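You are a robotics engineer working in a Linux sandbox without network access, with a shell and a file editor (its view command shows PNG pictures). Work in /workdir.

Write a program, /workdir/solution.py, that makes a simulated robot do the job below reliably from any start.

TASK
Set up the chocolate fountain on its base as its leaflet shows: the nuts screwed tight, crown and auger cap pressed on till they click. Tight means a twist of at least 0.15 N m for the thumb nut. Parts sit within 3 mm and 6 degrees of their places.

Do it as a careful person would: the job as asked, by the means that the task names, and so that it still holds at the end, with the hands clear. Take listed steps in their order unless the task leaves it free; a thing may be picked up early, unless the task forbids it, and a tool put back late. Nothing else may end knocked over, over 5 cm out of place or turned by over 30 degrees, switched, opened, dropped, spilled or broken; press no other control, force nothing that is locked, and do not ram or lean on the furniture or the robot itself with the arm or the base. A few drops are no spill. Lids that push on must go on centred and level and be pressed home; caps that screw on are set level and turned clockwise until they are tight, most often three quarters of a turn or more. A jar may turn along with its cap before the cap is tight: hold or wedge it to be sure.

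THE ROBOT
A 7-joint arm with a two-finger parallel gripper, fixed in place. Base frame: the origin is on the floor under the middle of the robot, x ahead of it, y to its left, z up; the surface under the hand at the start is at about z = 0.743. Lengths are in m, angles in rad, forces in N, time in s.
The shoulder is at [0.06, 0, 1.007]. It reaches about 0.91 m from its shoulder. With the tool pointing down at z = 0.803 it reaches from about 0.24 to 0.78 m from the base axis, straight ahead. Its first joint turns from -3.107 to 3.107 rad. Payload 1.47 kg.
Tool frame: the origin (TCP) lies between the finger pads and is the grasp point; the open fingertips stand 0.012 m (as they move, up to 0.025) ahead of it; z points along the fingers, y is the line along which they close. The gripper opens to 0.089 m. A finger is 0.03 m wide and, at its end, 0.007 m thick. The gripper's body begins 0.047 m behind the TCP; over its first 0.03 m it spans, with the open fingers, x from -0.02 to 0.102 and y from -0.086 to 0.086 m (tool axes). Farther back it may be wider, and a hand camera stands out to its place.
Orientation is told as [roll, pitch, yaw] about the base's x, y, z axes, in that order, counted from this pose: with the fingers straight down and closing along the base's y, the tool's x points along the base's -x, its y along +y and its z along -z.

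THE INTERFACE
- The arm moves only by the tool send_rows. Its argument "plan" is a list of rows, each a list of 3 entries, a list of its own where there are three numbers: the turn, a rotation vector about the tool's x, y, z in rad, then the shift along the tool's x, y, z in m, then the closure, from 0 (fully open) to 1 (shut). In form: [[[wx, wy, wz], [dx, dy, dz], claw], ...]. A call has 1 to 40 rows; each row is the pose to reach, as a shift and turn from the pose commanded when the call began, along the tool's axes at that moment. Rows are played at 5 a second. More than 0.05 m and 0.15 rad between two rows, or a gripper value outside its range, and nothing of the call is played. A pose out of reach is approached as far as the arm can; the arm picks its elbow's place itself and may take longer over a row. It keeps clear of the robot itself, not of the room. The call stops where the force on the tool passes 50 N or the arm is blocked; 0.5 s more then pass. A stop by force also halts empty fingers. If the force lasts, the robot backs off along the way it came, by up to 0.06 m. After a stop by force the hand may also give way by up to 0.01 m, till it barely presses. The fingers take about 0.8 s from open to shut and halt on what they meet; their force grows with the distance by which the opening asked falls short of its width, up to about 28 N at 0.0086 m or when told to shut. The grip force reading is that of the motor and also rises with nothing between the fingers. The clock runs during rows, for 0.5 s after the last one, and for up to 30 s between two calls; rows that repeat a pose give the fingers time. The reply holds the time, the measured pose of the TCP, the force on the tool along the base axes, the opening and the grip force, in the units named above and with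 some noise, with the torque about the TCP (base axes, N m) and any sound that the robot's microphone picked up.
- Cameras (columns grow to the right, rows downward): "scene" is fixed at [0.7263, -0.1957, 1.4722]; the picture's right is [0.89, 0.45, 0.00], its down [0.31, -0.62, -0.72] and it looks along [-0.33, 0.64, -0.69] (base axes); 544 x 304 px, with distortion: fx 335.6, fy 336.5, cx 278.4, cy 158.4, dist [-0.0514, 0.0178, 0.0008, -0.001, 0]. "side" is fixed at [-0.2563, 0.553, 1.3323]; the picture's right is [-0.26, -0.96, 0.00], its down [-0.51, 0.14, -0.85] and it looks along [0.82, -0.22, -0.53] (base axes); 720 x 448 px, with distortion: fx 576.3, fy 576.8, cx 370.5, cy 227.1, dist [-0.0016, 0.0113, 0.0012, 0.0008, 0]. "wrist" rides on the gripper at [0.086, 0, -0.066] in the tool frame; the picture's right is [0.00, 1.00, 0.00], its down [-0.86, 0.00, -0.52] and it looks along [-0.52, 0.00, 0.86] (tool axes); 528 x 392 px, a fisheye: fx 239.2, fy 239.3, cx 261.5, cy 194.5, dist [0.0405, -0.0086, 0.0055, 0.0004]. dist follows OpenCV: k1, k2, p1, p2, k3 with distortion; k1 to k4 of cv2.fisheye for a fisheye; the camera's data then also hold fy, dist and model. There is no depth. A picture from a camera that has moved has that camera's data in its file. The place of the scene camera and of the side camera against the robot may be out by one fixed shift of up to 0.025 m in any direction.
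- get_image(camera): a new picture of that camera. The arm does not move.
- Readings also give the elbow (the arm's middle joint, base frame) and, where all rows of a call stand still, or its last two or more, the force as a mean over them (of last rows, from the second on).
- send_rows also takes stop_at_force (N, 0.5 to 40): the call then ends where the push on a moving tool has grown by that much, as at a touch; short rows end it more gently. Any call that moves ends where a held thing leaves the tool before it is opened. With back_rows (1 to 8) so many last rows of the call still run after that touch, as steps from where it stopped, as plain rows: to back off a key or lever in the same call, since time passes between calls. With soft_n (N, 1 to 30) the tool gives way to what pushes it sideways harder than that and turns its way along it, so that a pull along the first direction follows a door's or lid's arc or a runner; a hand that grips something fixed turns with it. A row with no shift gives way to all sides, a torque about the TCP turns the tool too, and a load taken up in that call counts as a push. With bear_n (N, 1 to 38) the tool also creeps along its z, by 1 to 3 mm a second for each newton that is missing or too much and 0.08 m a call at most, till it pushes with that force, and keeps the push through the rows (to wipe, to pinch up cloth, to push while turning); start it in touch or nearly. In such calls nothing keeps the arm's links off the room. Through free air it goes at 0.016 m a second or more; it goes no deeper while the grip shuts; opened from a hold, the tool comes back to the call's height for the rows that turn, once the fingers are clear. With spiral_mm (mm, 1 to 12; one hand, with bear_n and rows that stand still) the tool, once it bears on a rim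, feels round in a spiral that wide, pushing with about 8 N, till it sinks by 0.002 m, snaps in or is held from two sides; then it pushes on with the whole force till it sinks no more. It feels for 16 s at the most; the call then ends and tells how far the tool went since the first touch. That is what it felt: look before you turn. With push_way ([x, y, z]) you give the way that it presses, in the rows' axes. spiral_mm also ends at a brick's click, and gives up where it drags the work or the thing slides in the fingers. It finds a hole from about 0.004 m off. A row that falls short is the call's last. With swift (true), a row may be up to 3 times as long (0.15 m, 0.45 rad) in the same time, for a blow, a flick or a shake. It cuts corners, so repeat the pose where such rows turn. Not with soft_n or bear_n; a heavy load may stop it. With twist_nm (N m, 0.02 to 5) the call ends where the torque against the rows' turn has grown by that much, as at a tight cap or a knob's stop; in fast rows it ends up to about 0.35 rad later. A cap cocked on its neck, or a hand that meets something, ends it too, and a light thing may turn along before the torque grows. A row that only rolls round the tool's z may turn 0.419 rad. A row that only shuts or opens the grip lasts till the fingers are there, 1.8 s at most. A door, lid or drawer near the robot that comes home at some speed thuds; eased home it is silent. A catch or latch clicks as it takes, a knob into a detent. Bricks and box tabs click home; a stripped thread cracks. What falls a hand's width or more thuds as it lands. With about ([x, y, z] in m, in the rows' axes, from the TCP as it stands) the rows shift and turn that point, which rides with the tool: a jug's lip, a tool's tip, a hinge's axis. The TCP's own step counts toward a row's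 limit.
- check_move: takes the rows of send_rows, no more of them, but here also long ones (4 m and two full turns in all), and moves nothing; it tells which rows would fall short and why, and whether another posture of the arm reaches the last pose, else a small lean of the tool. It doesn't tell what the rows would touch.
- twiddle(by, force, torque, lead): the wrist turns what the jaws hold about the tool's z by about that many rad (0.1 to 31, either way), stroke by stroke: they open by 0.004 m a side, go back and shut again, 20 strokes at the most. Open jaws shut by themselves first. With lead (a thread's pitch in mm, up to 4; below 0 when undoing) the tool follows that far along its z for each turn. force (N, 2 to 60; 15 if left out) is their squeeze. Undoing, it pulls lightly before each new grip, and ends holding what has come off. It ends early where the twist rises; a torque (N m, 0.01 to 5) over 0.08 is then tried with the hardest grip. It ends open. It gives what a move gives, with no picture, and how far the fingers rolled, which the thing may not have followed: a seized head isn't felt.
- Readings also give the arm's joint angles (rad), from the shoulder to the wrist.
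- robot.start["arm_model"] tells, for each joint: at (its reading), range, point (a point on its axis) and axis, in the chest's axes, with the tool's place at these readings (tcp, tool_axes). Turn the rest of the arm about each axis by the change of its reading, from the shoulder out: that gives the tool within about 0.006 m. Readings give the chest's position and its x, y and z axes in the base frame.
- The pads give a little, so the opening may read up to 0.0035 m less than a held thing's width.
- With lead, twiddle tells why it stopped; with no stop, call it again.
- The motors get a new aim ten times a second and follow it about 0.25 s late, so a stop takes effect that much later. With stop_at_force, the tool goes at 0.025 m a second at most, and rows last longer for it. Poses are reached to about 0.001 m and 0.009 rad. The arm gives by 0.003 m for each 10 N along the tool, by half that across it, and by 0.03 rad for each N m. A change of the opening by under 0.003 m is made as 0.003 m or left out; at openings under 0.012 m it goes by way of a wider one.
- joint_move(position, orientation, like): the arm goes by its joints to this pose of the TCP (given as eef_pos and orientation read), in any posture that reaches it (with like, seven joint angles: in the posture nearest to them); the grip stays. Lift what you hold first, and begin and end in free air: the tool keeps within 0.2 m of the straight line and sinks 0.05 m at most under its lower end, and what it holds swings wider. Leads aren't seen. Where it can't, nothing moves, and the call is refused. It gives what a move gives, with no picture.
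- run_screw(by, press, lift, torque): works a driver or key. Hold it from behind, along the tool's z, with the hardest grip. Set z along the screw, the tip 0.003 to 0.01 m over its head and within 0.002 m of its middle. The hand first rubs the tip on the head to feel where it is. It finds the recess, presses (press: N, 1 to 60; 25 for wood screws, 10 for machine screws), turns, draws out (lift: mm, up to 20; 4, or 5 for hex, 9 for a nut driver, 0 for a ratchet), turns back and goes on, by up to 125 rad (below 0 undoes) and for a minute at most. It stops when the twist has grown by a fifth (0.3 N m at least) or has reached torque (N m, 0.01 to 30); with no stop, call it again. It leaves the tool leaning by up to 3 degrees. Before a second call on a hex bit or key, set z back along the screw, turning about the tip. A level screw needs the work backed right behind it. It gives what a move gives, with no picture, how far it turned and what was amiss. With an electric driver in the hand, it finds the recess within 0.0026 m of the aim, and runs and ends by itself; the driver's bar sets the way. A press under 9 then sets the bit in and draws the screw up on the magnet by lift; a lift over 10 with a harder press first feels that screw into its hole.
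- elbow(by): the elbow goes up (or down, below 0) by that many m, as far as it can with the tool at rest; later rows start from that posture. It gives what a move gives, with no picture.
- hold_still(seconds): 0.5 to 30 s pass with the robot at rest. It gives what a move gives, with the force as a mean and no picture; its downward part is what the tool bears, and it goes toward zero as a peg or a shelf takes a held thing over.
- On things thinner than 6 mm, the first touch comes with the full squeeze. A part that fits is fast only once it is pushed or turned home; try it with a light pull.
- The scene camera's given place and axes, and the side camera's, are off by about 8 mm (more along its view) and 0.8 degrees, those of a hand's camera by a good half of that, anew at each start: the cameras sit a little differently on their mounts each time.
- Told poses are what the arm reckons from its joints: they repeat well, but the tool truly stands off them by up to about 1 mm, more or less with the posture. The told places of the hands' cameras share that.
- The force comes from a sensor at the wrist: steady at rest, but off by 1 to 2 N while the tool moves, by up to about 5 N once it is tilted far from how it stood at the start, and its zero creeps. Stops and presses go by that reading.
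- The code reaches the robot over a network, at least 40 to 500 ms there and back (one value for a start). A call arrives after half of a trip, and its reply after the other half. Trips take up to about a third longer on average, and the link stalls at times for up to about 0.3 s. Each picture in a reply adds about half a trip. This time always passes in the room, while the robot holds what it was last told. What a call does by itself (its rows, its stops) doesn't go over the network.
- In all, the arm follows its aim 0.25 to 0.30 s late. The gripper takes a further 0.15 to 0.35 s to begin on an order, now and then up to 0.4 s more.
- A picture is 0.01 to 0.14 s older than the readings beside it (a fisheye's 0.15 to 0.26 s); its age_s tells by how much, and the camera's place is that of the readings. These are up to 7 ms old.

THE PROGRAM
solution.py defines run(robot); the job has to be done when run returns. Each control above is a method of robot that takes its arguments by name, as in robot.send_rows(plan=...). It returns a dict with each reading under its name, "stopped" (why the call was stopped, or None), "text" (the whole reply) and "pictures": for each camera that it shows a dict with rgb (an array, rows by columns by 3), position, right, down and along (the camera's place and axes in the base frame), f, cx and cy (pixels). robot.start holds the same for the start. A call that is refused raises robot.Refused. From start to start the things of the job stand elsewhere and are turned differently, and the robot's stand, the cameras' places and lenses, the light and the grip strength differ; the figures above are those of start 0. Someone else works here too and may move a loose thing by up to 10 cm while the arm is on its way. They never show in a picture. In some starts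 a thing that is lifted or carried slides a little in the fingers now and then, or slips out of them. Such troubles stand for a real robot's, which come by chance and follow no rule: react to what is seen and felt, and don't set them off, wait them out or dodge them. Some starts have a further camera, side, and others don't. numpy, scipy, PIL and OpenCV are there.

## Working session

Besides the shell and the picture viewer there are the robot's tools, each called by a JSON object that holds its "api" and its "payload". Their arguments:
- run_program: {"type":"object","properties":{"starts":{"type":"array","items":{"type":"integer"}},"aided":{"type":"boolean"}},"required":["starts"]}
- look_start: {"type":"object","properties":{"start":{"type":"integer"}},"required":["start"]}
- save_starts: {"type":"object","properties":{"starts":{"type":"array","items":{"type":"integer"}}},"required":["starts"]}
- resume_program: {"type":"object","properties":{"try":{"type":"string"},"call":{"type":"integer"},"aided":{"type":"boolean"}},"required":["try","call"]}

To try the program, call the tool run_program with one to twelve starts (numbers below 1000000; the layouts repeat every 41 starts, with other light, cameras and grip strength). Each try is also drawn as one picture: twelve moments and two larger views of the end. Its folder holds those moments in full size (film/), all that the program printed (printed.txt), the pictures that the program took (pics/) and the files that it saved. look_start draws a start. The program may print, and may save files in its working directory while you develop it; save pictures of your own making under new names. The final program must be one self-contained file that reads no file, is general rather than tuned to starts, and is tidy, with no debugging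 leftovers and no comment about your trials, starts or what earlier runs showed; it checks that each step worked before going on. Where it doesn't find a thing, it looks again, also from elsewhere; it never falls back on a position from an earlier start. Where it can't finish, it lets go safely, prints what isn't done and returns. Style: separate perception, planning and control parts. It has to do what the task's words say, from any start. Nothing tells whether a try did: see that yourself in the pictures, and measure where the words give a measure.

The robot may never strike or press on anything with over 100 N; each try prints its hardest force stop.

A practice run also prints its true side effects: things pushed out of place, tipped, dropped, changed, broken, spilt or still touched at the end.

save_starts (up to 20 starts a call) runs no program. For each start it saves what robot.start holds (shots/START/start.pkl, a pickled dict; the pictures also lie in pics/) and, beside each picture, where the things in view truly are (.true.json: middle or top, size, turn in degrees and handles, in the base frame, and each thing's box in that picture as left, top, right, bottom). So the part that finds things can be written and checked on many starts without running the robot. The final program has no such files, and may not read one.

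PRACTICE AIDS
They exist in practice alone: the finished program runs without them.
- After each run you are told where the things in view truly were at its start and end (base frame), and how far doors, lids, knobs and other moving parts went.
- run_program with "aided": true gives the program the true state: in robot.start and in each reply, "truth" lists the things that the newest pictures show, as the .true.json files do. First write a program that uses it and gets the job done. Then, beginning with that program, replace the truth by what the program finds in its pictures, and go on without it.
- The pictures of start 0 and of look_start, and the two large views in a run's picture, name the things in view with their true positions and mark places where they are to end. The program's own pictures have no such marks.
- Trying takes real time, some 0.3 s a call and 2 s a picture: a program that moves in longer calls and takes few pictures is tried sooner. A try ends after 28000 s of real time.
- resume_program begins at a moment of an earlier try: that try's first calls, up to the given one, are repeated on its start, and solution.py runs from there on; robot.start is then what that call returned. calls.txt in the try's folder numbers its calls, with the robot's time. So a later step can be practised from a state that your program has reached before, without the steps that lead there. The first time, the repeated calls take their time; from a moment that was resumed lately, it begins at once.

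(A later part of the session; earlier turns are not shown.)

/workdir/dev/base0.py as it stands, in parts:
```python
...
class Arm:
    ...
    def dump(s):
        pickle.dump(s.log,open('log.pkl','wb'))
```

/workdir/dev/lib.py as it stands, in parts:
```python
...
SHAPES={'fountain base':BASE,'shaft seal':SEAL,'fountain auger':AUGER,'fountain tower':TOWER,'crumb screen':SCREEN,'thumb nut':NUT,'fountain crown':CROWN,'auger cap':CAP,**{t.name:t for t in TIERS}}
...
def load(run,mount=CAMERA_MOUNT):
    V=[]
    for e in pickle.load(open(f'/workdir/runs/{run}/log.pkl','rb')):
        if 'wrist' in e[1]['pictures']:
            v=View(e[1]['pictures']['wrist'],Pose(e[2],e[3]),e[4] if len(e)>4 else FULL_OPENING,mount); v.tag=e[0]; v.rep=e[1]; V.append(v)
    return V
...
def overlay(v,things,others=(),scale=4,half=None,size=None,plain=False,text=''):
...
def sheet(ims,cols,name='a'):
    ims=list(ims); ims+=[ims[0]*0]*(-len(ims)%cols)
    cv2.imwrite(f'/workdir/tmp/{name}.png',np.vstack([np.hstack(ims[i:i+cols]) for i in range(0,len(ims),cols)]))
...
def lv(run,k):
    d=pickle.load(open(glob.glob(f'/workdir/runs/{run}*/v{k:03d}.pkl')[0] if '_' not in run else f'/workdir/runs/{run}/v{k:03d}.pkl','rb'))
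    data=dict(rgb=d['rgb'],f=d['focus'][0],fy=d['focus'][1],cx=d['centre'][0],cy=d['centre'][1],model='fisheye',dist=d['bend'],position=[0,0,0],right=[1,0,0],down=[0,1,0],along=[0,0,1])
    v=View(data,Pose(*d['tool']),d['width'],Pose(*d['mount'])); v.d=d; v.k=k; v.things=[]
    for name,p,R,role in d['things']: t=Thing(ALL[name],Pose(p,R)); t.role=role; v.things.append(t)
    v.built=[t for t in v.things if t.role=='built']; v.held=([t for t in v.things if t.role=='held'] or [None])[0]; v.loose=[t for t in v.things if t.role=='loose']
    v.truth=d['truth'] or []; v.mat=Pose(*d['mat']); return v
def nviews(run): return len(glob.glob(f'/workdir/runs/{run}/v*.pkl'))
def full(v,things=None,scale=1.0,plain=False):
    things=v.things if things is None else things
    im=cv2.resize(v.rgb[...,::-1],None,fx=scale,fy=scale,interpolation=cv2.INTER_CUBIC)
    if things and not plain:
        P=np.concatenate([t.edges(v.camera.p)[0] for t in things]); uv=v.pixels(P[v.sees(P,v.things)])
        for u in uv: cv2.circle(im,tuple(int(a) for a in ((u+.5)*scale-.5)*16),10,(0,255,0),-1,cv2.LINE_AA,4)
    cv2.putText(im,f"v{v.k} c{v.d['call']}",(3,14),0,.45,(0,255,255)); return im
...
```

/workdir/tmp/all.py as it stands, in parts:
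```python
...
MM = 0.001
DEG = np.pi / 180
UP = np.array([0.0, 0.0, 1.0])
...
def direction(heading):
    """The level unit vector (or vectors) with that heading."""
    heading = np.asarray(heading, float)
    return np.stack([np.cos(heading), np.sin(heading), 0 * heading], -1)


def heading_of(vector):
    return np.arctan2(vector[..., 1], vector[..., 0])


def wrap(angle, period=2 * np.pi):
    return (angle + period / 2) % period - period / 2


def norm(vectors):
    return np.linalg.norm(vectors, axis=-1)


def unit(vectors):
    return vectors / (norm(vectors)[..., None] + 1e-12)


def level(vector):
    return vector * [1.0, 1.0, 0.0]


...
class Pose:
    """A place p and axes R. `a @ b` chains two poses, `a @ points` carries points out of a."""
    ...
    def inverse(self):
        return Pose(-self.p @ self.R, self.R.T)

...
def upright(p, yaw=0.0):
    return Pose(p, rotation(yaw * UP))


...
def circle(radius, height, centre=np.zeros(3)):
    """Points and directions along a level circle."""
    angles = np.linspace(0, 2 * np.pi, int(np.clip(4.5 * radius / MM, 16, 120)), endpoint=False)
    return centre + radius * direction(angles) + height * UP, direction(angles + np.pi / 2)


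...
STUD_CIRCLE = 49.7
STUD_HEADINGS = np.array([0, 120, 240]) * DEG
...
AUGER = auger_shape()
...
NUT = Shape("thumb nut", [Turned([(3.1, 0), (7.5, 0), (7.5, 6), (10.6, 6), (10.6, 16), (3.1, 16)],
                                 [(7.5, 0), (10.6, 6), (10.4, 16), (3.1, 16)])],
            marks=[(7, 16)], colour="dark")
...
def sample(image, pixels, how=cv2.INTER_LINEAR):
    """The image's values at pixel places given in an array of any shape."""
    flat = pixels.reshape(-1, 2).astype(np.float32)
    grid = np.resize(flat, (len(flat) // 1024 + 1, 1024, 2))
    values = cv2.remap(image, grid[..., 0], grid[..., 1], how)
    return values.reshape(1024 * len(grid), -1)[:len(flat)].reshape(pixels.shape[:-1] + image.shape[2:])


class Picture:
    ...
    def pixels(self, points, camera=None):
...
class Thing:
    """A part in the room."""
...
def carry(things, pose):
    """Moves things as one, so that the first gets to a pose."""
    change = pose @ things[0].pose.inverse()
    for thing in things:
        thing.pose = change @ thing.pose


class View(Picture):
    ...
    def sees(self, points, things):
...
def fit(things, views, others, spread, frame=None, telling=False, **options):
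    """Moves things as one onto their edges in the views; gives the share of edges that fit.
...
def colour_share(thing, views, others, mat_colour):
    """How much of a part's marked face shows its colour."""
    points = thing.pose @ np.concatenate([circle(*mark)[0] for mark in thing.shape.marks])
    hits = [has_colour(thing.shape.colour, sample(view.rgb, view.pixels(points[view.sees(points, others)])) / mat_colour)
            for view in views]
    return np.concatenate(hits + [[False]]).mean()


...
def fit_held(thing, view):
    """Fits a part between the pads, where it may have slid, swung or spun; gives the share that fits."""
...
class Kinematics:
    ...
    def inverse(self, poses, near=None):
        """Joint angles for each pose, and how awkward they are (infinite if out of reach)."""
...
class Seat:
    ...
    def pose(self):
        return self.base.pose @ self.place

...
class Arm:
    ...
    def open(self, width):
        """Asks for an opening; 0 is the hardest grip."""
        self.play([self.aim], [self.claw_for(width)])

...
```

```bash
cd /workdir && W=150 dev/L 026_start10 552 562 | grep ' \. ' | head -11; W=150 dev/L 026_start10 605 624 | grep ' \. '| tail -10; W=165 dev/L 026_start10 | awk '$1>=1105 && $1<=1305' | grep -v -E 'fit_held|refit|tighten' | sed 's/<[a-z ]*\[[^>]*> -> //' | head -40; cat > dev/t26.py <<'EOF'
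exec(open('/workdir/dev/lib.py').read())
run='026_start10'
for k in range(38,56):
    v=lv(run,k); t=[t for t in v.truth if t['name']=='fountain base']; n=[(np.array(t['centre'])*1e3).tolist() for t in v.truth if t['name']=='thumb nut']
    print(k,v.d['call'],v.built[0].pose.p*1e3,'%.1f'%(v.built[0].pose.yaw/DEG),[(np.array(a['centre'])*1e3,a['yaw']+90) for a in t],n)
EOF
python3 dev/t26.py | head -20
```

```text
 552 1134.4 . send 3 [606.7 380.5 868.2] F [ 0.6 0.4 -0.2] T-0.03 h-44.1 w 22.0 g 28 q [-0.3 1.3 1.1]
 553 1135.8 . send 7 {'stop_at_force': 4.0} [606.2 380.3 864.4] F [-0.4 -0.1 0.5] T-0.01 h-44.1 w 22.0 g 27 q [-0.3 1.3 1.1] stopped in row 4: t
 554 1136.9 . send 2 [606.8 381.2 867.4] F [ 0.3 -0.2 -0.2] T0.01 h-44.1 w 22.0 g 28 q [-0.3 1.3 1.1]
 555 1138.2 . send 3 [606.4 380.4 867.6] F [ 0.1 -0.3 -0.1] T0.02 h-44.1 w 22.0 g 28 q [-0.3 1.3 1.1]
 556 1139.6 . send 7 {'stop_at_force': 4.0} [605.8 379.5 863.5] F [ 0.2 -0.7 0.5] T-0.01 h-44.1 w 22.0 g 28 q [-0.3 1.3 1.1] stopped in row 4: t
 557 1140.6 . send 2 [606.2 380.7 866.6] F [ 0.3 0. -0.1] T-0.01 h-44.1 w 22.0 g 28 q [-0.3 1.3 1.1]
 558 1141.9 . send 3 [607.7 380.8 866.2] F [0.2 0. 0. ] T-0.01 h-44.1 w 22.0 g 28 q [-0.3 1.3 1.1]
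 559 1143.3 . send 7 {'stop_at_force': 4.0} [607.8 381. 864.6] F [0.2 0. 0.7] T-0.01 h-44.1 w 22.0 g 29 q [-0.3 1.3 1.1] stopped in row 4: the 
 560 1144.4 . send 2 [607.9 380.6 867.7] F [ 0.4 0.2 -0.1] T-0.01 h-43.6 w 22.0 g 28 q [-0.3 1.3 1.1]
 561 1145.7 . send 3 [606.9 381.5 867.7] F [ 0.8 -0.1 0.1] T-0.03 h-43.6 w 22.0 g 28 q [-0.3 1.3 1.1]
 562 1147.0 . send 7 {'stop_at_force': 4.0} [606.9 382. 864.5] F [ 0.2 -0.1 0.6] T0.00 h-43.6 w 22.0 g 28 q [-0.2 1.3 1.1] stopped in row 4: th
 615 1225.9 . send 7 {'stop_at_force': 4.0} [605.5 381.8 864.5] F [0.2 0.1 0.8] T0.00 h-44.5 w 22.0 g 28 q [-0.4 1.3 1.1] stopped in row 4: the f
 616 1227.0 . send 2 [605.6 381.9 867.7] F [-0.2 0. -0.2] T0.01 h-44.6 w 22.0 g 28 q [-0.4 1.3 1.1]
 617 1228.2 . send 3 [606. 378.9 867.1] F [0.2 0.2 0. ] T-0.01 h-44.6 w 22.0 g 28 q [-0.4 1.3 1.1]
 618 1230.0 . send 7 {'stop_at_force': 4.0} [605.8 377.9 855.7] F [ 0. -0.3 0.3] T-0.02 h-44.6 w 22.0 g 28 q [-0.4 1.3 1. ] stopped in row 6: t
 619 1233.7 . send 15 {'twist_nm': 0.2} [611. 381.7 855.5] F [ 2.4 1.3 -0.5] T0.07 h-74.4 w 22.0 g 28 q [-0.4 0.8 1.4]
 620 1235.0 . send 1 [611. 381.7 855.5] F [ 0. -0.2 -0.3] T0.00 h-74.4 w 28.0 g 0 q [-0.4 0.8 1.4]
 621 1237.3 . send 5 [609.3 381.6 855.4] F [-1.4 -0.2 0.1] T0.01 h-66.8 w 21.7 g 28 q [-0.4 1. 1.3]
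 622 1238.3 . send 2 {'twist_nm': 0.2} [609.4 381.6 855.4] F [-1.8 -0.4 0. ] T0.02 h-66.8 w 21.7 g 28 q [-0.4 1. 1.3]
 623 1240.8 . send 5 [609.3 381.6 855.4] F [-0.1 0.2 -0.1] T0.02 h-66.8 w 21.7 g 27 q [-0.4 1. 1.3]
 624 1241.9 . send 2 {'twist_nm': 0.2} [609.3 381.6 855.4] F [ 0. -0.1 -0.3] T0.01 h-66.8 w 21.7 g 28 q [-0.4 1. 1.3]
1116 2091.2 TROUBLE screw_down a thumb nut does not get tight
1116 2091.2 > recover
1118 2094.1 > refind_fountain
1125 2110.2 = fit_fountain <base [635.7 325.2 813.8] t0.0 y114.0 s0.52> 0.4322
1125 2110.2 = fit_fountain <base [635.7 325.2 813.8] t0.0 y114.1 s0.52> 0.4315
1125 2110.2 < refind_fountain cpu3
1125 2110.2 > sits <thumb nut [615.5 370.5 824.5] t0.0 s0.38> seat[615.4 370.6 817.8]
1127 2114.0 = fit_fountain <base [635.2 323.9 814.5] t0.0 y114.4 s0.52> 0.5053
1127 2114.0 = fit_seated <thumb nut [614.5 368.7 821.6] t2.9 s0.48> 0.4822
1130 2123.0 = fit_fountain <base [635.7 326.5 815.6] t0.0 y114.5 s0.52> 0.4686
1130 2123.0 = fit_seated <thumb nut [614.5 370.8 825.4] t1.5 s0.45> 0.4454
1133 2132.7 = fit_fountain <base [635.4 323.6 815.3] t0.0 y114.8 s0.52> 0.3652
1133 2132.7 = fit_seated <thumb nut [614.5 367.3 823.1] t4.2 s0.42> 0.4172
1133 2132.7 < sits False cpu2
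1133 2132.7 < recover cpu5
1133 2132.7 > fit_next
1133 2132.7 > screw_down <thumb nut [614.5 367.3 823.1] t4.2 s0.42> seat[614.6 368.7 819.3]
1249 2401.1 < screw_down cpu1
1249 2401.1 > sits <thumb nut [614.6 368.7 819.3] t0.0 s0.42> seat[614.6 368.7 819.3]
1251 2402.2 = fit_fountain <base [633.6 325.6 815.1] t0.0 y115.6 s0.52> 0.4010
1251 2402.2 = fit_seated <thumb nut [611.5 369.2 819.4] t1.8 s0.43> 0.4343
1251 2402.2 < sits True cpu0
1251 2402.2 < fit_next DONE 6 cpu1
1251 2402.2 > fit_next
1251 2402.2 > turn_base_back
1251 2402.2 > turn_base -1.2314 [0.648, 0.3487, 0.8146]
1258 2424.8 > refind_fountain
1264 2437.4 = fit_fountain <base [645.8 355.3 813.9] t0.0 y67.8 s0.52> 0.4233
1264 2437.4 = fit_fountain <base [645.8 355.2 814. ] t0.0 y67.8 s0.52> 0.4242
1264 2437.4 < refind_fountain cpu3
1264 2437.4 < turn_base cpu4
1264 2437.4 > turn_base -0.3966 [0.648, 0.3487, 0.8146]
1270 2458.9 > refind_fountain
1276 2472.7 = fit_fountain <base [636.3 331. 813.4] t0.0 y40.7 s0.52> 0.4604
1276 2472.7 = fit_fountain <base [636.3 331. 813.4] t0.0 y40.7 s0.52> 0.4604
1276 2472.7 < refind_fountain cpu3
1276 2472.7 < turn_base cpu4
1276 2472.7 < turn_base_back cpu8
1276 2472.7 > pick <crumb screen [327.9 346.5 742.2] t0.1 s0.52> seat[636.3 331. 813.4]
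1288 2495.5 > bring seat[636.3 331. 813.4]
38 537 [635.72 325.16 813.38] 111.6 [(array([635., 323., 791.]), 115.0)] [[684.0, 319.0, 827.0], [607.0, 283.0, 827.0], [503.0, 447.0, 751.0]]
39 543 [635.72 325.16 813.38] 111.6 [(array([635., 323., 791.]), 115.0)] [[684.0, 319.0, 827.0], [607.0, 283.0, 827.0], [503.0, 447.0, 791.0]]
40 548 [635.72 325.16 813.38] 111.6 [(array([635., 323., 791.]), 115.0)] [[684.0, 319.0, 827.0], [607.0, 283.0, 827.0], [617.0, 370.0, 844.0]]
41 551 [635.24 324.98 814.48] 112.1 [(array([635., 323., 791.]), 115.0)] [[684.0, 319.0, 827.0], [607.0, 283.0, 827.0], [616.0, 370.0, 845.0]]
42 592 [635.32 325.13 814.73] 112.1 [(array([635., 324., 791.]), 115.0)] [[684.0, 319.0, 827.0], [607.0, 283.0, 827.0], [614.0, 370.0, 841.0]]
43 597 [635.32 325.13 814.73] 112.1 [(array([635., 324., 791.]), 115.0)] [[684.0, 319.0, 827.0], [607.0, 283.0, 827.0], [509.0, 360.0, 991.0]]
44 600 [635.32 325.13 814.73] 112.1 [(array([635., 324., 791.]), 115.0)] [[684.0, 319.0, 827.0], [607.0, 283.0, 827.0], [600.0, 199.0, 992.0]]
45 604 [636.05 325.1  813.68] 113.2 [(array([635., 324., 791.]), 115.0)] [[684.0, 319.0, 827.0], [607.0, 283.0, 827.0], [616.0, 370.0, 845.0]]
46 1122 [635.28 324.91 814.34] 113.4 [(array([635., 324., 791.]), 115.0)] [[684.0, 319.0, 827.0], [607.0, 284.0, 827.0], [615.0, 368.0, 833.0]]
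47 1125 [635.28 324.91 814.34] 113.4 [(array([635., 324., 791.]), 115.0)] [[684.0, 319.0, 827.0], [607.0, 284.0, 827.0], [615.0, 368.0, 833.0]]
48 1127 [635.69 325.17 813.82] 114.0 [(array([635., 324., 791.]), 115.0)] [[684.0, 319.0, 827.0], [607.0, 284.0, 827.0], [615.0, 368.0, 833.0]]
49 1130 [635.23 323.86 814.47] 114.4 [(array([635., 324., 791.]), 115.0)] [[684.0, 319.0, 827.0], [607.0, 284.0, 827.0], [615.0, 368.0, 833.0]]
50 1133 [635.71 326.53 815.56] 114.5 [(array([635., 324., 791.]), 115.0)] [[684.0, 319.0, 827.0], [607.0, 284.0, 827.0], [615.0, 368.0, 833.0]]
51 1251 [635.4  323.63 815.34] 114.8 [(array([634., 324., 791.]), 116.0)] [[683.0, 320.0, 827.0], [606.0, 283.0, 827.0], [612.0, 368.0, 827.0]]
52 1261 [648.19 350.27 815.13] 60.1 [(array([645., 354., 791.]), 68.0)] [[675.0, 315.0, 827.0], [597.0, 347.0, 827.0], [663.0, 399.0, 827.0]]
53 1264 [648.19 350.27 815.13] 60.1 [(array([645., 354., 791.]), 68.0)] [[675.0, 315.0, 827.0], [597.0, 347.0, 827.0], [663.0, 399.0, 827.0]]
54 1273 [637.61 348.39 813.96] 41.5 [(array([636., 330., 791.]), 41.0)] [[645.0, 282.0, 827.0], [590.0, 346.0, 827.0], [673.0, 362.0, 827.0]]
55 1276 [637.61 348.39 813.96] 41.5 [(array([636., 330., 791.]), 41.0)] [[645.0, 282.0, 827.0], [590.0, 346.0, 827.0], [673.0, 362.0, 827.0]]
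```

```bash
cd /workdir && cat > dev/t27.py <<'EOF'
exec(open('/workdir/dev/lib.py').read())
ims=[]
for run,k in (('026_start10',36),('026_start10',41),('026_start10',45)):
    v=lv(run,k)
    for plain in (True,False):
        im=full(v,scale=2.2,plain=plain); c=v.pixels(v.built[0].pose.p)*2.2; x,y=int(np.clip(c[0]-260,0,528*2.2-520)),int(np.clip(c[1]-260,0,392*2.2-520)); ims.append(im[y:y+520,x:x+520].copy())
sheet([ims[i] for i in (0,2,4,1,3,5)],3)
EOF
python3 dev/t27.py; grep -m1 '< survey' runs/026_start10/log.txt | sed 's/.*mount/mount/'
```

```text
mount [-2.3 -1.6  2.8 -2.2 -8.3 -2. ] cpu21
```

View /workdir/tmp/a.png

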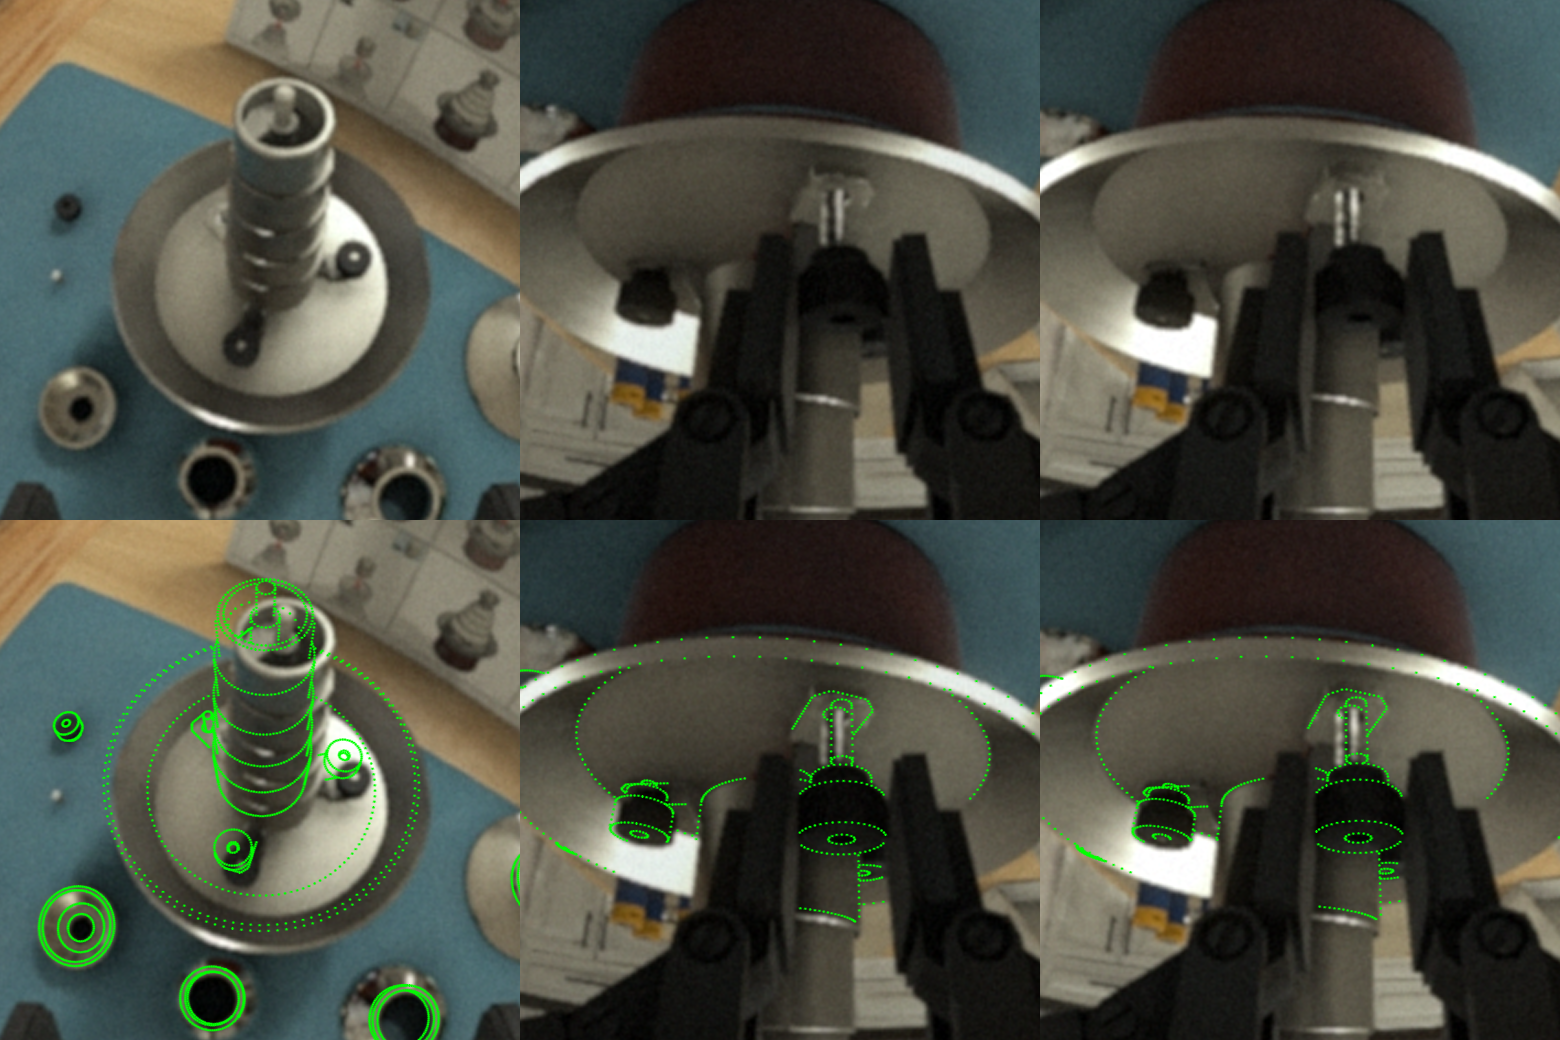

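```bash
cd /workdir && cat > dev/t28.py <<'EOF'
exec(open('/workdir/dev/lib.py').read())
import re
cases=[]
for s in (0,1,2,3,4,5,7,8,10):
    run=f'026_start{s}'; k=None; last=None
    for line in open(f'/workdir/runs/{run}/log.txt'):
        m=re.search(r' view (\d+)',line)
        if m: k=int(m[1])
        if '= fit_fountain' in line: last=k
        m=re.search(r'< release <thumb nut \[([^\]]*)\]',line)
        if m: cases.append((run,last,np.array(m[1].split(),float)*1e-3))
pickle.dump(cases,open('/workdir/tmp/cases.pkl','wb'))
def A(b,v,o): return fit(b,[v],o,[1*MM,1*MM,.3*MM,0,0,.4*DEG])
def B(b,v,o): return fit(b,[v],o,[1*MM,1*MM,.3*MM,0,0,2*DEG])
def C(b,v,o): return fit(b,[v],o,[1.5*MM,1.5*MM,.5*MM,0,0,3*DEG],tries=6000)
rng=np.random.default_rng(0); E={f:[] for f in (A,B,C)}
for run,k,p in cases:
    v=lv(run,k); fit_held(v.held,v); o=v.loose+[v.held]; b=v.built
    st=min((b[0].pose@(STUD_CIRCLE*MM*direction(h)) for h in STUD_HEADINGS),key=lambda q:norm(q-p))
    off=wrap(heading_of(p-b[0].pose.p)-heading_of(st-b[0].pose.p)); start=b[0].pose@upright([0,0,0],off); out=[]
    for f in E:
        es=[]
        for dy in (-3,0,3):
            carry(b,(start@upright([0,0,0],dy*DEG))); f(b,v,o)
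            st=min((b[0].pose@(STUD_CIRCLE*MM*direction(h)) for h in STUD_HEADINGS),key=lambda q:norm(q-p))
            r=unit(level(p-b[0].pose.p)); e=st-p; es.append((e@r*1e3,e@np.cross(UP,r)*1e3))
        E[f]+=es; out.append(' '.join('%4.1f,%4.1f'%e for e in es))
    print(run[9:],k,' | '.join(out))
for f in E: print(f.__name__,np.mean(E[f],0),np.std(E[f],0))
EOF
time python3 dev/t28.py | head -40
```

```text
0 32  1.2,-1.8  1.2, 0.1  1.2, 2.3 |  1.2, 0.0  1.2, 0.1  1.2, 0.1 |  1.1, 0.1  1.1, 0.1  1.2, 0.1
0 39  0.6,-3.1  0.8, 0.4  0.7, 2.4 |  0.8, 0.5  0.8, 0.5  0.8, 0.5 |  0.8, 0.5  0.7, 0.5  0.7, 0.5
0 46  0.7,-2.1  0.9,-0.2  0.8, 1.3 |  0.9, 0.4  0.9, 0.5  0.9, 0.5 |  0.9, 0.4  0.9, 0.5  0.9, 0.5
1 29  1.1,-2.1  1.1,-0.7  1.0, 3.3 |  1.1,-0.9  1.1,-0.8  1.1,-0.8 |  1.1,-0.9  1.1,-0.8  1.1,-0.8
1 35  1.1,-1.7  1.1, 0.0  1.0, 3.9 |  1.2,-0.2  1.2,-0.2  1.1,-0.1 |  1.1,-0.2  1.1,-0.2  1.1,-0.1
1 45  1.3,-1.4  1.3, 0.7  1.3, 2.2 |  1.3,-0.9  1.3, 0.8  1.4, 0.8 |  1.4,-0.9  1.4, 0.8  1.4, 0.8
2 32  2.0,-2.2  2.0,-0.3  2.0, 3.2 |  2.0,-0.4  2.0,-0.3  1.8, 5.3 |  2.0,-0.3  2.0,-0.3  1.7, 5.3
2 39  1.1,-2.4  1.2, 0.1  1.1, 1.9 |  1.2, 0.1  1.2, 0.1  1.2, 0.2 |  1.2, 0.2  1.2, 0.1  1.2, 0.2
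2 46  0.6,-2.6  0.8,-0.3  0.9, 1.4 |  0.8,-0.4  0.8,-0.3  0.8,-0.2 |  0.8,-0.3  0.8,-0.3  0.8,-0.3
3 46  1.5,-2.5  1.5,-0.1  1.5, 2.4 |  1.5,-0.3  1.5,-0.2  1.5,-0.1 |  1.5,-0.3  1.5,-0.2  1.5,-0.2
3 51  1.0,-3.4  1.1,-0.4  1.1, 1.5 |  1.1, 0.3  1.1, 0.3  1.1, 0.3 |  1.2, 0.3  1.2, 0.3  1.2, 0.3
3 57  1.3,-1.9  1.3,-0.4  1.3, 3.1 |  1.3,-0.5  1.3,-0.5  1.3,-0.4 |  1.4,-0.5  1.4,-0.5  1.4,-0.4
4 26  0.9,-2.3  0.9,-0.1  0.9, 2.1 |  0.9,-0.1  0.9,-0.1  0.9, 0.0 |  0.9,-0.1  0.9,-0.1  0.9,-0.0
4 31  0.7,-3.6  0.8,-0.2  0.8, 1.5 |  0.8, 0.1  0.8, 0.2  0.8, 0.2 |  0.8, 0.2  0.8, 0.2  0.8, 0.2
4 36  1.1,-2.2  1.1,-0.4  1.0, 2.8 |  1.2,-0.5  1.1,-0.5  1.1,-0.5 |  1.2,-0.5  1.2,-0.5  1.2,-0.5
5 30  0.8,-2.0  0.9,-0.1  0.8, 3.3 |  0.9,-0.3  0.9,-0.3  0.9,-0.1 |  0.9,-0.3  0.9,-0.2  0.9,-0.2
5 36  1.2,-1.5  1.2, 0.1  1.1, 3.5 |  1.2,-0.1  1.2,-0.0  1.2, 0.0 |  1.2,-0.1  1.2,-0.0  1.2,-0.0
5 43  0.5,-2.4  0.6,-0.0  0.6, 1.3 |  0.5, 1.0  0.5, 1.1  0.5, 1.1 |  0.5, 1.1  0.5, 1.1  0.5, 1.1
7 71  1.7,-3.9  1.8,-0.3  1.8, 1.6 |  1.4,-6.0  1.8,-0.1  1.8, 0.0 |  1.3,-6.3  1.7,-0.1  1.7,-0.1
7 76  1.0,-3.4  1.1,-0.2  1.1, 1.8 |  1.1,-0.1  1.1, 0.0  1.1, 0.0 |  1.1,-0.0  1.1, 0.0  1.1, 0.0
7 81  0.8,-2.5  0.9,-0.4  0.9, 1.7 |  0.9,-0.6  0.9,-0.6  0.9,-0.5 |  0.8,-0.6  0.9,-0.6  0.8,-0.5
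8 26  1.7,-1.6  1.8, 0.1  1.6, 3.1 |  1.7,-1.4  1.7,-1.4  1.4, 5.7 |  1.7,-1.4  1.7,-1.4  1.7,-1.4
8 31  0.4,-1.4  0.4, 0.0  0.4, 2.6 |  0.4,-1.1  0.4, 0.1  0.4, 0.1 |  0.4, 0.1  0.4, 0.0  0.4, 0.0
8 37  1.0,-1.9  1.0,-0.3  0.9, 3.0 |  1.0,-0.5  1.0,-0.4  1.0,-0.4 |  1.0,-0.4  0.9,-0.4  1.0,-0.5
10 25  1.4,-2.5  1.5,-0.2  1.4, 3.0 |  1.4,-2.5  1.5,-0.9  1.4, 3.1 |  1.4,-2.5  1.5,-1.0  1.3, 3.1
10 31  1.2,-2.5  1.2,-0.6  1.2, 2.1 |  1.2,-1.6  1.2,-1.5  1.2,-1.2 |  1.2,-1.5  1.2,-1.5  1.2,-1.5
10 45  1.4,-1.7  1.5, 0.4  1.3, 3.9 |  1.5, 0.2  1.5, 0.3  1.5, 0.3 |  1.6, 0.3  1.6, 0.3  1.6, 0.3
A [1.11 0.01] [0.37 2.04]
B [ 1.14 -0.07] [0.34 1.3 ]
C [ 1.13 -0.15] [0.35 1.16]
real	0m24.470s
user	0m47.207s
sys	0m0.587s
```

```bash
cd /workdir && cat > dev/t29.py <<'EOF'
exec(open('/workdir/dev/lib.py').read())
R=set()
for s in (0,1,2,3,4,5,7,8,10):
    run=f'026_start{s}'
    for k in range(30,nviews(run)):
        d=pickle.load(open(f'/workdir/runs/{run}/v{k:03d}.pkl','rb'))
        n=np.array([t['centre'] for t in d['truth'] or [] if t['name']=='thumb nut'])
        if len(n)==3 and (abs(n[:,2]-.827)<.002).all(): R.add(round(np.mean(norm(n-np.roll(n,1,0)))/3**.5*1e3,3))
print(len(R),np.mean(list(R)),np.std(list(R)))
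EOF
python3 dev/t29.py
```

```text
18 48.98333333333333 0.1973068675946176
```

```bash
cd /workdir && W=175 dev/L 026_start20 | grep -n -E 'pick <thumb|refit <thumb' | sed 's/<[a-z ]*\[[^>]*> -> //' | head -12; grep -E 'view [0-9]+' runs/026_start20/log.txt | awk '$1>=100 && $1<=420 {printf "%s:%s ", $1,$4}'; echo; cat > dev/t30.py <<'EOF'
exec(open('/workdir/dev/lib.py').read())
for n in range(30):
    T={}
    for f in glob.glob(f'/workdir/shots/{n}/pics/*.true.json'):
        for t in json.load(open(f))['things']: T[(t['name'],tuple(t['centre']))]=t
    print(n,[(t['name'][:9],t['tilt'],round(t['centre'][2]*1e3)) for t in T.values() if t['name'] in SHAPES and t['tilt']>2],end='; ')
EOF
python3 dev/t30.py
```

```text
70: 118 226.3 > pick <thumb nut [ 410.9 -194.5 743.9] t1.8 s0.83> None
71: 122 237.8 = refit <thumb nut [ 410.3 -195.4 743.6] t2.1 s0.65> True
72: 125 240.9 = refit <thumb nut [ 410.3 -195.6 743.9] t1.1 s0.57> True
92: 202 443.1 > pick <thumb nut [383.4 -67.3 743.2] t1.9 s0.73> None
93: 207 453.2 = refit <thumb nut [383.8 -68.1 743.1] t2.0 s0.62> True
94: 210 456.3 = refit <thumb nut [383.8 -68.8 743.5] t1.8 s0.59> True
114: 284 651.8 > pick <thumb nut [ 270.4 -163.9 741.8] t20.7 s0.54> None
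115: 288 657.9 = refit <thumb nut [ 269.8 -163.9 741.4] t15.1 s0.44> True
116: 291 661.0 = refit <thumb nut [ 270.6 -163.1 740.9] t9.5 s0.34> True
125: 315 701.3 > pick <thumb nut [ 276.7 -162.4 741.7] t3.9 s0.50> None
126: 318 719.9 = refit <thumb nut [ 275.2 -162.6 741.6] t3.5 s0.32> True
127: 321 723.0 = refit <thumb nut [ 275.2 -160.4 741.7] t3.2 s0.31> True
103:19 106:20 112:21 118:22 122:23 125:24 131:25 135:26 202:27 207:28 210:29 216:30 220:31 284:32 288:33 291:34 303:35 306:36 309:37 312:38 315:39 318:40 321:41 327:42 332:43 334:44 339:45 342:46 345:47 348:48 351:49 354:50 360:51 368:52 372:53 375:54 380:55 383:56 386:57 391:58 394:59 397:60 402:61 405:62 408:63 411:64 414:65 417:66 
0 [('thumb nut', 17, 750)]; 1 []; 2 []; 3 [('thumb nut', 14, 749)]; 4 [('fountain ', 3, 821)]; 5 []; 6 [('thumb nut', 14, 750)]; 7 []; 8 [('thumb nut', 14, 750)]; 9 [('thumb nut', 12, 749)]; 10 [('thumb nut', 14, 750)]; 11 [('shaft sea', 14, 746)]; 12 [('fountain ', 3, 822)]; 13 []; 14 [('thumb nut', 15, 750)]; 15 [('shaft sea', 10, 747)]; 16 [('thumb nut', 12, 749)]; 17 [('shaft sea', 10, 747), ('thumb nut', 16, 750)]; 18 []; 19 []; 20 [('fountain ', 3, 821), ('thumb nut', 51, 750)]; 21 []; 22 []; 23 [('thumb nut', 13, 749), ('thumb nut', 13, 749)]; 24 [('thumb nut', 16, 750), ('thumb nut', 21, 750)]; 25 []; 26 [('fountain ', 3, 820)]; 27 []; 28 [('thumb nut', 14, 750)]; 29 [('fountain ', 3, 822)]; 
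```

```bash
cd /workdir && cat > dev/t31.py <<'EOF'
exec(open('/workdir/dev/lib.py').read())
run='026_start20'; ims=[]
v=lv(run,33); print([t for t in v.truth if t['name']=='thumb nut' and t['tilt']>20]); 
p=np.array([0.2704,-0.1639,0.7418])
for k in (0,1,2,3,4,5,33,34):
    v=lv(run,k); th=Thing(NUT,Pose(p))
    if v.sees(p[None],[])[0]: ims.append(overlay(v,[th],size=300,half=22 if k<30 else 40,plain=True,text=f'v{k}'))
sheet(ims,4); print(v.mat.inverse()@p)
EOF
python3 dev/t31.py
```

```text
[{'name': 'thumb nut', 'centre': [0.274, -0.163, 0.75], 'size': [0.022, 0.022, 0.016], 'yaw': -107.0, 'tilt': 51, 'foot_top_z': [0.734, 0.767]}]
[ 0.06 -0.21 -0.  ]
```

View /workdir/tmp/a.png

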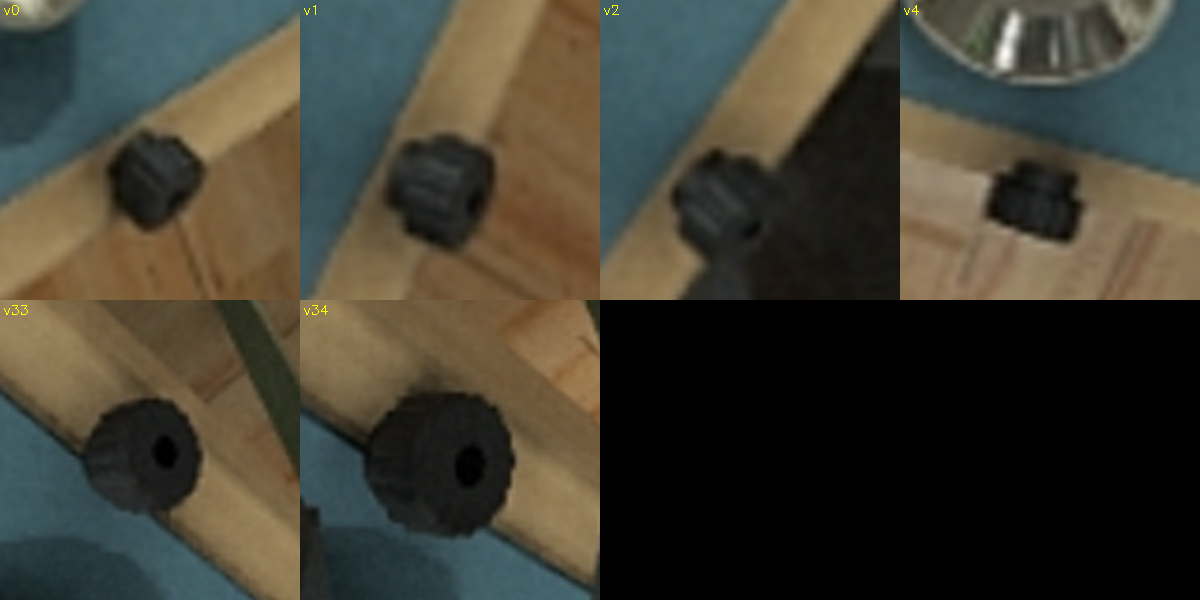

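```bash
cd /workdir && W=175 dev/L 026_start20 | awk '$1>=320' | grep -E 'pick <|refit <|TROUBLE|< survey' | sed 's/<[a-z ]*\[[^>]*> -> //' | cut -c1-150 | head -24; grep -E 'view [0-9]+' runs/026_start20/log.txt | awk '$1>=420 {printf "%s:%s ", $1,$4}'
```

```text
 321 723.0 = refit <thumb nut [ 275.2 -160.4 741.7] t3.2 s0.31> True
 332 743.3 TROUBLE bring the thumb nut is not seen between the fingers
 351 775.3 < survey [<base [552.2 -95.3 815.2] t0.0 y-3.0 s0.65> <shaft seal [552.2 -95.3 815.2] t0.0 s0.80> <auger [552.2 -95.3 825.2] t0.0 y87.3 s0.
 351 775.3 > pick <thumb nut [ 516. -511.2 743.1] t14.4 s0.40> None
 354 793.0 = refit <thumb nut [ 516.6 -511.1 743.3] t17.1 s0.24> True
 360 799.7 = refit <thumb nut [ 516.6 -511.1 743.3] t17.1 s0.00> False
 360 799.7 TROUBLE pick the thumb nut is no longer where it was
 375 824.7 TROUBLE travel there is no free way
 375 824.7 TROUBLE travel there is no free way
 375 824.7 TROUBLE travel there is no free way
 375 824.7 TROUBLE travel there is no free way
 375 824.7 TROUBLE travel there is no free way
 375 824.7 TROUBLE travel there is no free way
 375 824.7 TROUBLE travel there is no free way
 375 824.7 TROUBLE travel there is no free way
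 375 824.7 < survey [<base [552.3 -95.7 815.3] t0.0 y-3.0 s0.65> <shaft seal [552.3 -95.7 815.3] t0.0 s0.80> <auger [552.3 -95.7 825.3] t0.0 y87.2 s0.
 375 824.7 TROUBLE fit_next the thumb nut is not to be found
 386 861.8 TROUBLE travel there is no free way
 386 861.8 TROUBLE travel there is no free way
 386 861.8 TROUBLE travel there is no free way
 386 861.8 TROUBLE travel there is no free way
 386 861.8 TROUBLE travel there is no free way
 386 861.8 TROUBLE travel there is no free way
 386 861.8 TROUBLE travel there is no free way
423:67 
```

```bash
cd /workdir && W=150 dev/L 026_start20 351 386 | grep -v 'no free' | head -48; dev/V 026_start20 3 1.0 49 50 51
```

```text
 351 775.3 view 49
 351 775.3 = fit_fountain <base [552.1 -96. 815.6] t0.0 y-2.9 s0.65> -> <base [552.2 -95.3 815.2] t0.0 y-3.0 s0.65> 0.6021
 351 775.3 = fit_fountain <base [552. -95.9 815.6] t0.0 y-2.9 s0.65> -> <base [552.2 -95.3 815.2] t0.0 y-3.0 s0.65> 0.6014
 351 775.3 < survey [<base [552.2 -95.3 815.2] t0.0 y-3.0 s0.65> <shaft seal [552.2 -95.3 815.2] t0.0 s0.80> <auger [552.2 -95.3 825.2] t0.0 y87.3
 351 775.3 > pick <thumb nut [ 516. -511.2 743.1] t14.4 s0.40> None
 351 775.3 > travel P[ 516.7 -504.9 846.4]h111/8 0.0345
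 352 791.9 . send 24 [ 517.4 -505.2 846.7] F [ 0.5 0.1 -0.3] T-0.01 h-68.7 w 34.5 g 0 q [1.7 1.2 1.7]
 352 791.9 < travel cpu0
 353 793.0 . hold 0 [ 517.5 -505.1 846.9] F [ 0.5 0.1 -0.4] T-0.01 h-68.7 w 34.5 g 0 q [1.7 1.2 1.7]
 354 793.0 view 50
 354 793.0 = refit <thumb nut [ 516. -511.2 743.1] t14.4 s0.40> -> <thumb nut [ 516.6 -511.1 743.3] t17.1 s0.24> True
 354 793.0 > travel P[ 520. -504.2 801.3]h111/11 0.0345
 355 795.0 . send 6 [ 520.1 -504.1 803.4] F [1. 0.7 3.5] T-0.01 h-68.3 w 34.5 g 0 q [1.7 1.1 1.7]
 356 796.2 . send 3 [ 521.2 -503.9 802.5] F [1.3 0.6 4.7] T0.00 h-68.2 w 34.5 g 0 q [1.7 1.1 1.7]
 357 797.4 . send 3 [ 521. -504. 802.5] F [1.7 1.4 5.6] T-0.01 h-68.2 w 34.5 g 1 q [1.7 1.1 1.7]
 358 798.6 . send 3 [ 520.3 -504.2 802.9] F [2.5 0.1 6.9] T-0.05 h-68.3 w 34.8 g 1 q [1.7 1.1 1.7]
 358 798.6 < travel cpu0
 359 799.7 . hold 0 [ 520.3 -504.2 802.9] F [2.4 0.2 7.1] T-0.04 h-68.3 w 34.8 g 2 q [1.7 1.1 1.7]
 360 799.7 view 51
 360 799.7 = refit <thumb nut [ 516.6 -511.1 743.3] t17.1 s0.24> -> <thumb nut [ 516.6 -511.1 743.3] t17.1 s0.00> False
 360 799.7 TROUBLE pick the thumb nut is no longer where it was
 360 799.7 > recover
 361 801.5 . send 1 [ 520. -504.4 802.8] F [-0.2 0. 1.5] T0.01 h-68.3 w 41.2 g 0 q [1.7 1.1 1.7]
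 362 803.3 . send 6 [ 518.7 -504.5 857.9] F [ 0.3 -0.2 -0.6] T0.00 h-68.6 w 41.2 g 0 q [1.7 1. 1.8]
 362 803.3 < recover cpu0
 362 803.3 > fit_next
 362 803.3 > survey [thumb nut crumb screen largest tier large tier small tier smallest tier crown auger cap]
 362 803.3 > travel P[309.8 142.9 960.9]h-28/27 0.0888
 363 810.6 . send 32 [312.4 143.1 957.1] F [ 0.5 0.2 -0.2] T-0.03 h151.6 w 88.4 g 0 q [2.4 2.7 1.8]
 364 811.8 . send 3 [310.3 143.6 961.5] F [ 0.9 0.1 -0.3] T-0.04 h152.1 w 88.4 g 0 q [2.4 2.7 1.8]
 365 813.0 . send 3 [310.3 143.6 961.5] F [ 0.9 0. -0.3] T-0.03 h152.1 w 88.4 g 0 q [2.4 2.7 1.8]
 366 814.2 . send 3 [309.8 142.6 960.2] F [ 0.5 0.1 -0.3] T-0.01 h151.9 w 88.4 g 0 q [2.4 2.7 1.8]
 366 814.2 < travel cpu0
 367 815.3 . hold 0 [309.8 142.6 960.2] F [ 0.4 -0.1 -0.3] T0.00 h151.9 w 88.4 g 0 q [2.4 2.7 1.8]
 368 815.3 view 52
 368 815.3 > travel P[347.1 -19.8 960.9]h-62/27 0.0888
 369 818.2 . send 9 [346.1 -20. 960.8] F [ 0.3 0.6 -0.8] T-0.03 h117.9 w 88.4 g 0 q [2.3 2.7 2. ]
 370 819.4 . send 3 [346.8 -20.5 960.9] F [ 0.4 0.5 -0.7] T-0.04 h117.9 w 88.4 g 0 q [2.3 2.7 2. ]
 370 819.4 < travel cpu0
 371 820.5 . hold 0 [346.8 -20.5 960.8] F [ 0.4 0.5 -0.7] T-0.04 h117.9 w 88.4 g 0 q [2.3 2.7 2. ]
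 372 820.5 view 53
 372 820.5 > travel P[ 340.9 -223.5 960.9]h-57/27 0.0888
 373 823.6 . send 11 [ 341. -224.1 961. ] F [ 0.6 0.5 -0.2] T-0.05 h122.8 w 88.4 g 0 q [2.3 2.7 2. ]
 373 823.6 < travel cpu0
 374 824.7 . hold 0 [ 341. -224. 961.] F [ 0.5 0.4 -0.3] T-0.04 h122.8 w 88.4 g 0 q [2.3 2.7 2. ]
 375 824.7 view 54
 375 824.7 > travel P[ 534.5 -221.3 960.9]h-60/27 0.0888
 375 824.7 > travel P[511.3 40.5 960.9]h41/27 0.0888
```

View /workdir/tmp/a.png

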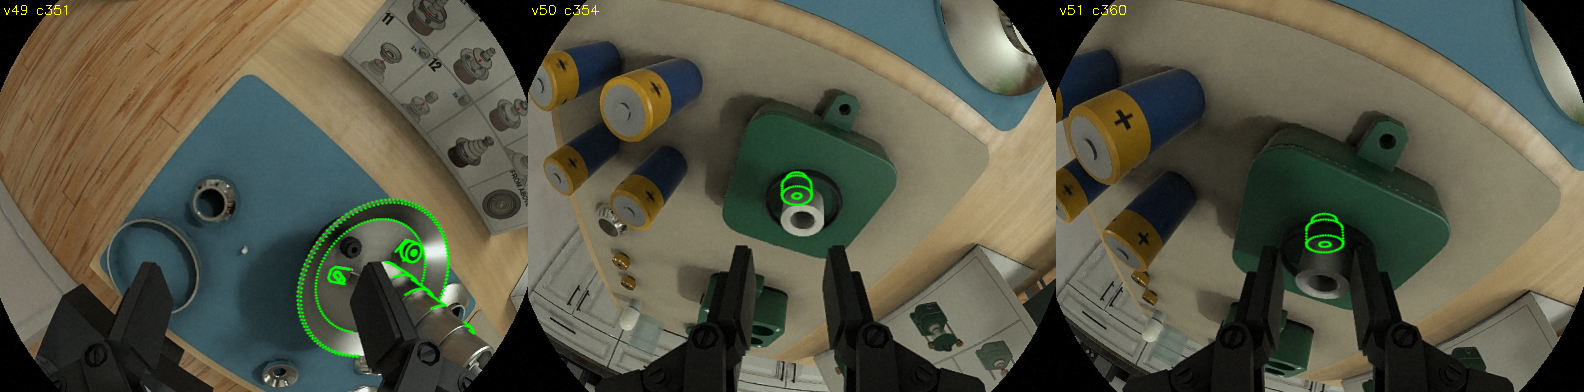

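```bash
cd /workdir && python3 - <<'EOF'
import re,glob,collections
D=collections.defaultdict(list); S=collections.defaultdict(list); Hh=collections.defaultdict(list); F=[]
for f in glob.glob('/workdir/runs/026_start*/log.txt'):
    if 'start20' in f: continue
    first=True
    for l in open(f):
        m=re.search(r'= refit .*-> <([a-z ]*) \[.* s([0-9.]+)> True',l)
        if m: D[m[1]].append(float(m[2]))
        m=re.search(r'= fit_held .*-> <([a-z ]*) \[.* s([0-9.]+)>',l)
        if m: Hh[m[1]].append(float(m[2]))
        m=re.search(r'> pick <([a-z ]*) \[[^>]* s([0-9.]+)>',l)
        if m: S[m[1]].append(float(m[2]))
for k in D: print(k.ljust(14),'survey',sorted(S[k])[:4],'refit',sorted(D[k])[:4],'held',sorted(Hh[k])[:4])
EOF
python3 - <<'EOF'
exec(open('/workdir/dev/lib.py').read())
v=lv('026_start7',12); th=[t for t in v.loose if t.shape is AUGER][0]; o=[t for t in v.things if t is not th]
print(fit([Thing(AUGER,th.pose)],[v],o,[.3*MM]*3+[0]*3,rounds=1,tries=30),colour_share(th,[v],o,v.d['mat_colour']),v.d['mat_colour'])
pts=th.pose@np.concatenate([circle(*m)[0] for m in AUGER.marks]); print((sample(v.rgb,v.pixels(pts))/v.d['mat_colour'])[::8])
EOF
```

```text
shaft seal     survey [0.76, 0.79, 0.79, 0.8] refit [0.58, 0.62, 0.62, 0.67] held [0.48, 0.49, 0.5, 0.52]
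auger          survey [0.45, 0.47, 0.48, 0.52] refit [0.28, 0.28, 0.3, 0.31] held [0.39, 0.4, 0.43, 0.45]
tower          survey [0.43, 0.46, 0.48, 0.48] refit [0.39, 0.43, 0.46, 0.48] held [0.28, 0.29, 0.35, 0.37]
thumb nut      survey [0.48, 0.52, 0.57, 0.57] refit [0.42, 0.44, 0.45, 0.46] held [0.35, 0.35, 0.35, 0.36]
crumb screen   survey [0.5, 0.51, 0.52, 0.57] refit [0.62, 0.64, 0.64, 0.69] held [0.5, 0.51, 0.51, 0.54]
largest tier   survey [0.41, 0.65, 0.65, 0.73] refit [0.44, 0.48, 0.67, 0.68] held [0.43, 0.47, 0.53, 0.58]
large tier     survey [0.56, 0.59, 0.59, 0.69] refit [0.48, 0.52, 0.52, 0.53] held [0.44, 0.45, 0.49, 0.5]
small tier     survey [0.64, 0.65, 0.68, 0.74] refit [0.46, 0.49, 0.54, 0.56] held [0.49, 0.5, 0.54, 0.54]
smallest tier  survey [0.6, 0.7, 0.75, 0.76] refit [0.57, 0.61, 0.63, 0.65] held [0.53, 0.56, 0.61, 0.61]
crown          survey [0.57, 0.61, 0.69, 0.73] refit [0.55, 0.56, 0.6, 0.6] held [0.56, 0.57, 0.58, 0.58]
auger cap      survey [0.67, 0.7, 0.73, 0.76] refit [0.73, 0.76, 0.81, 0.83] held [0.47, 0.57, 0.62, 0.64]
0.3849795529504132 0.25 [59. 85. 94.]
[[1.47 1.04 0.84]
 [2.27 1.61 1.39]
 [1.41 1.   0.83]
 [1.34 0.94 0.79]
 [1.51 1.07 0.86]
 [2.02 1.42 1.19]
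 [1.37 0.96 0.79]
 [1.56 1.11 0.91]]
```

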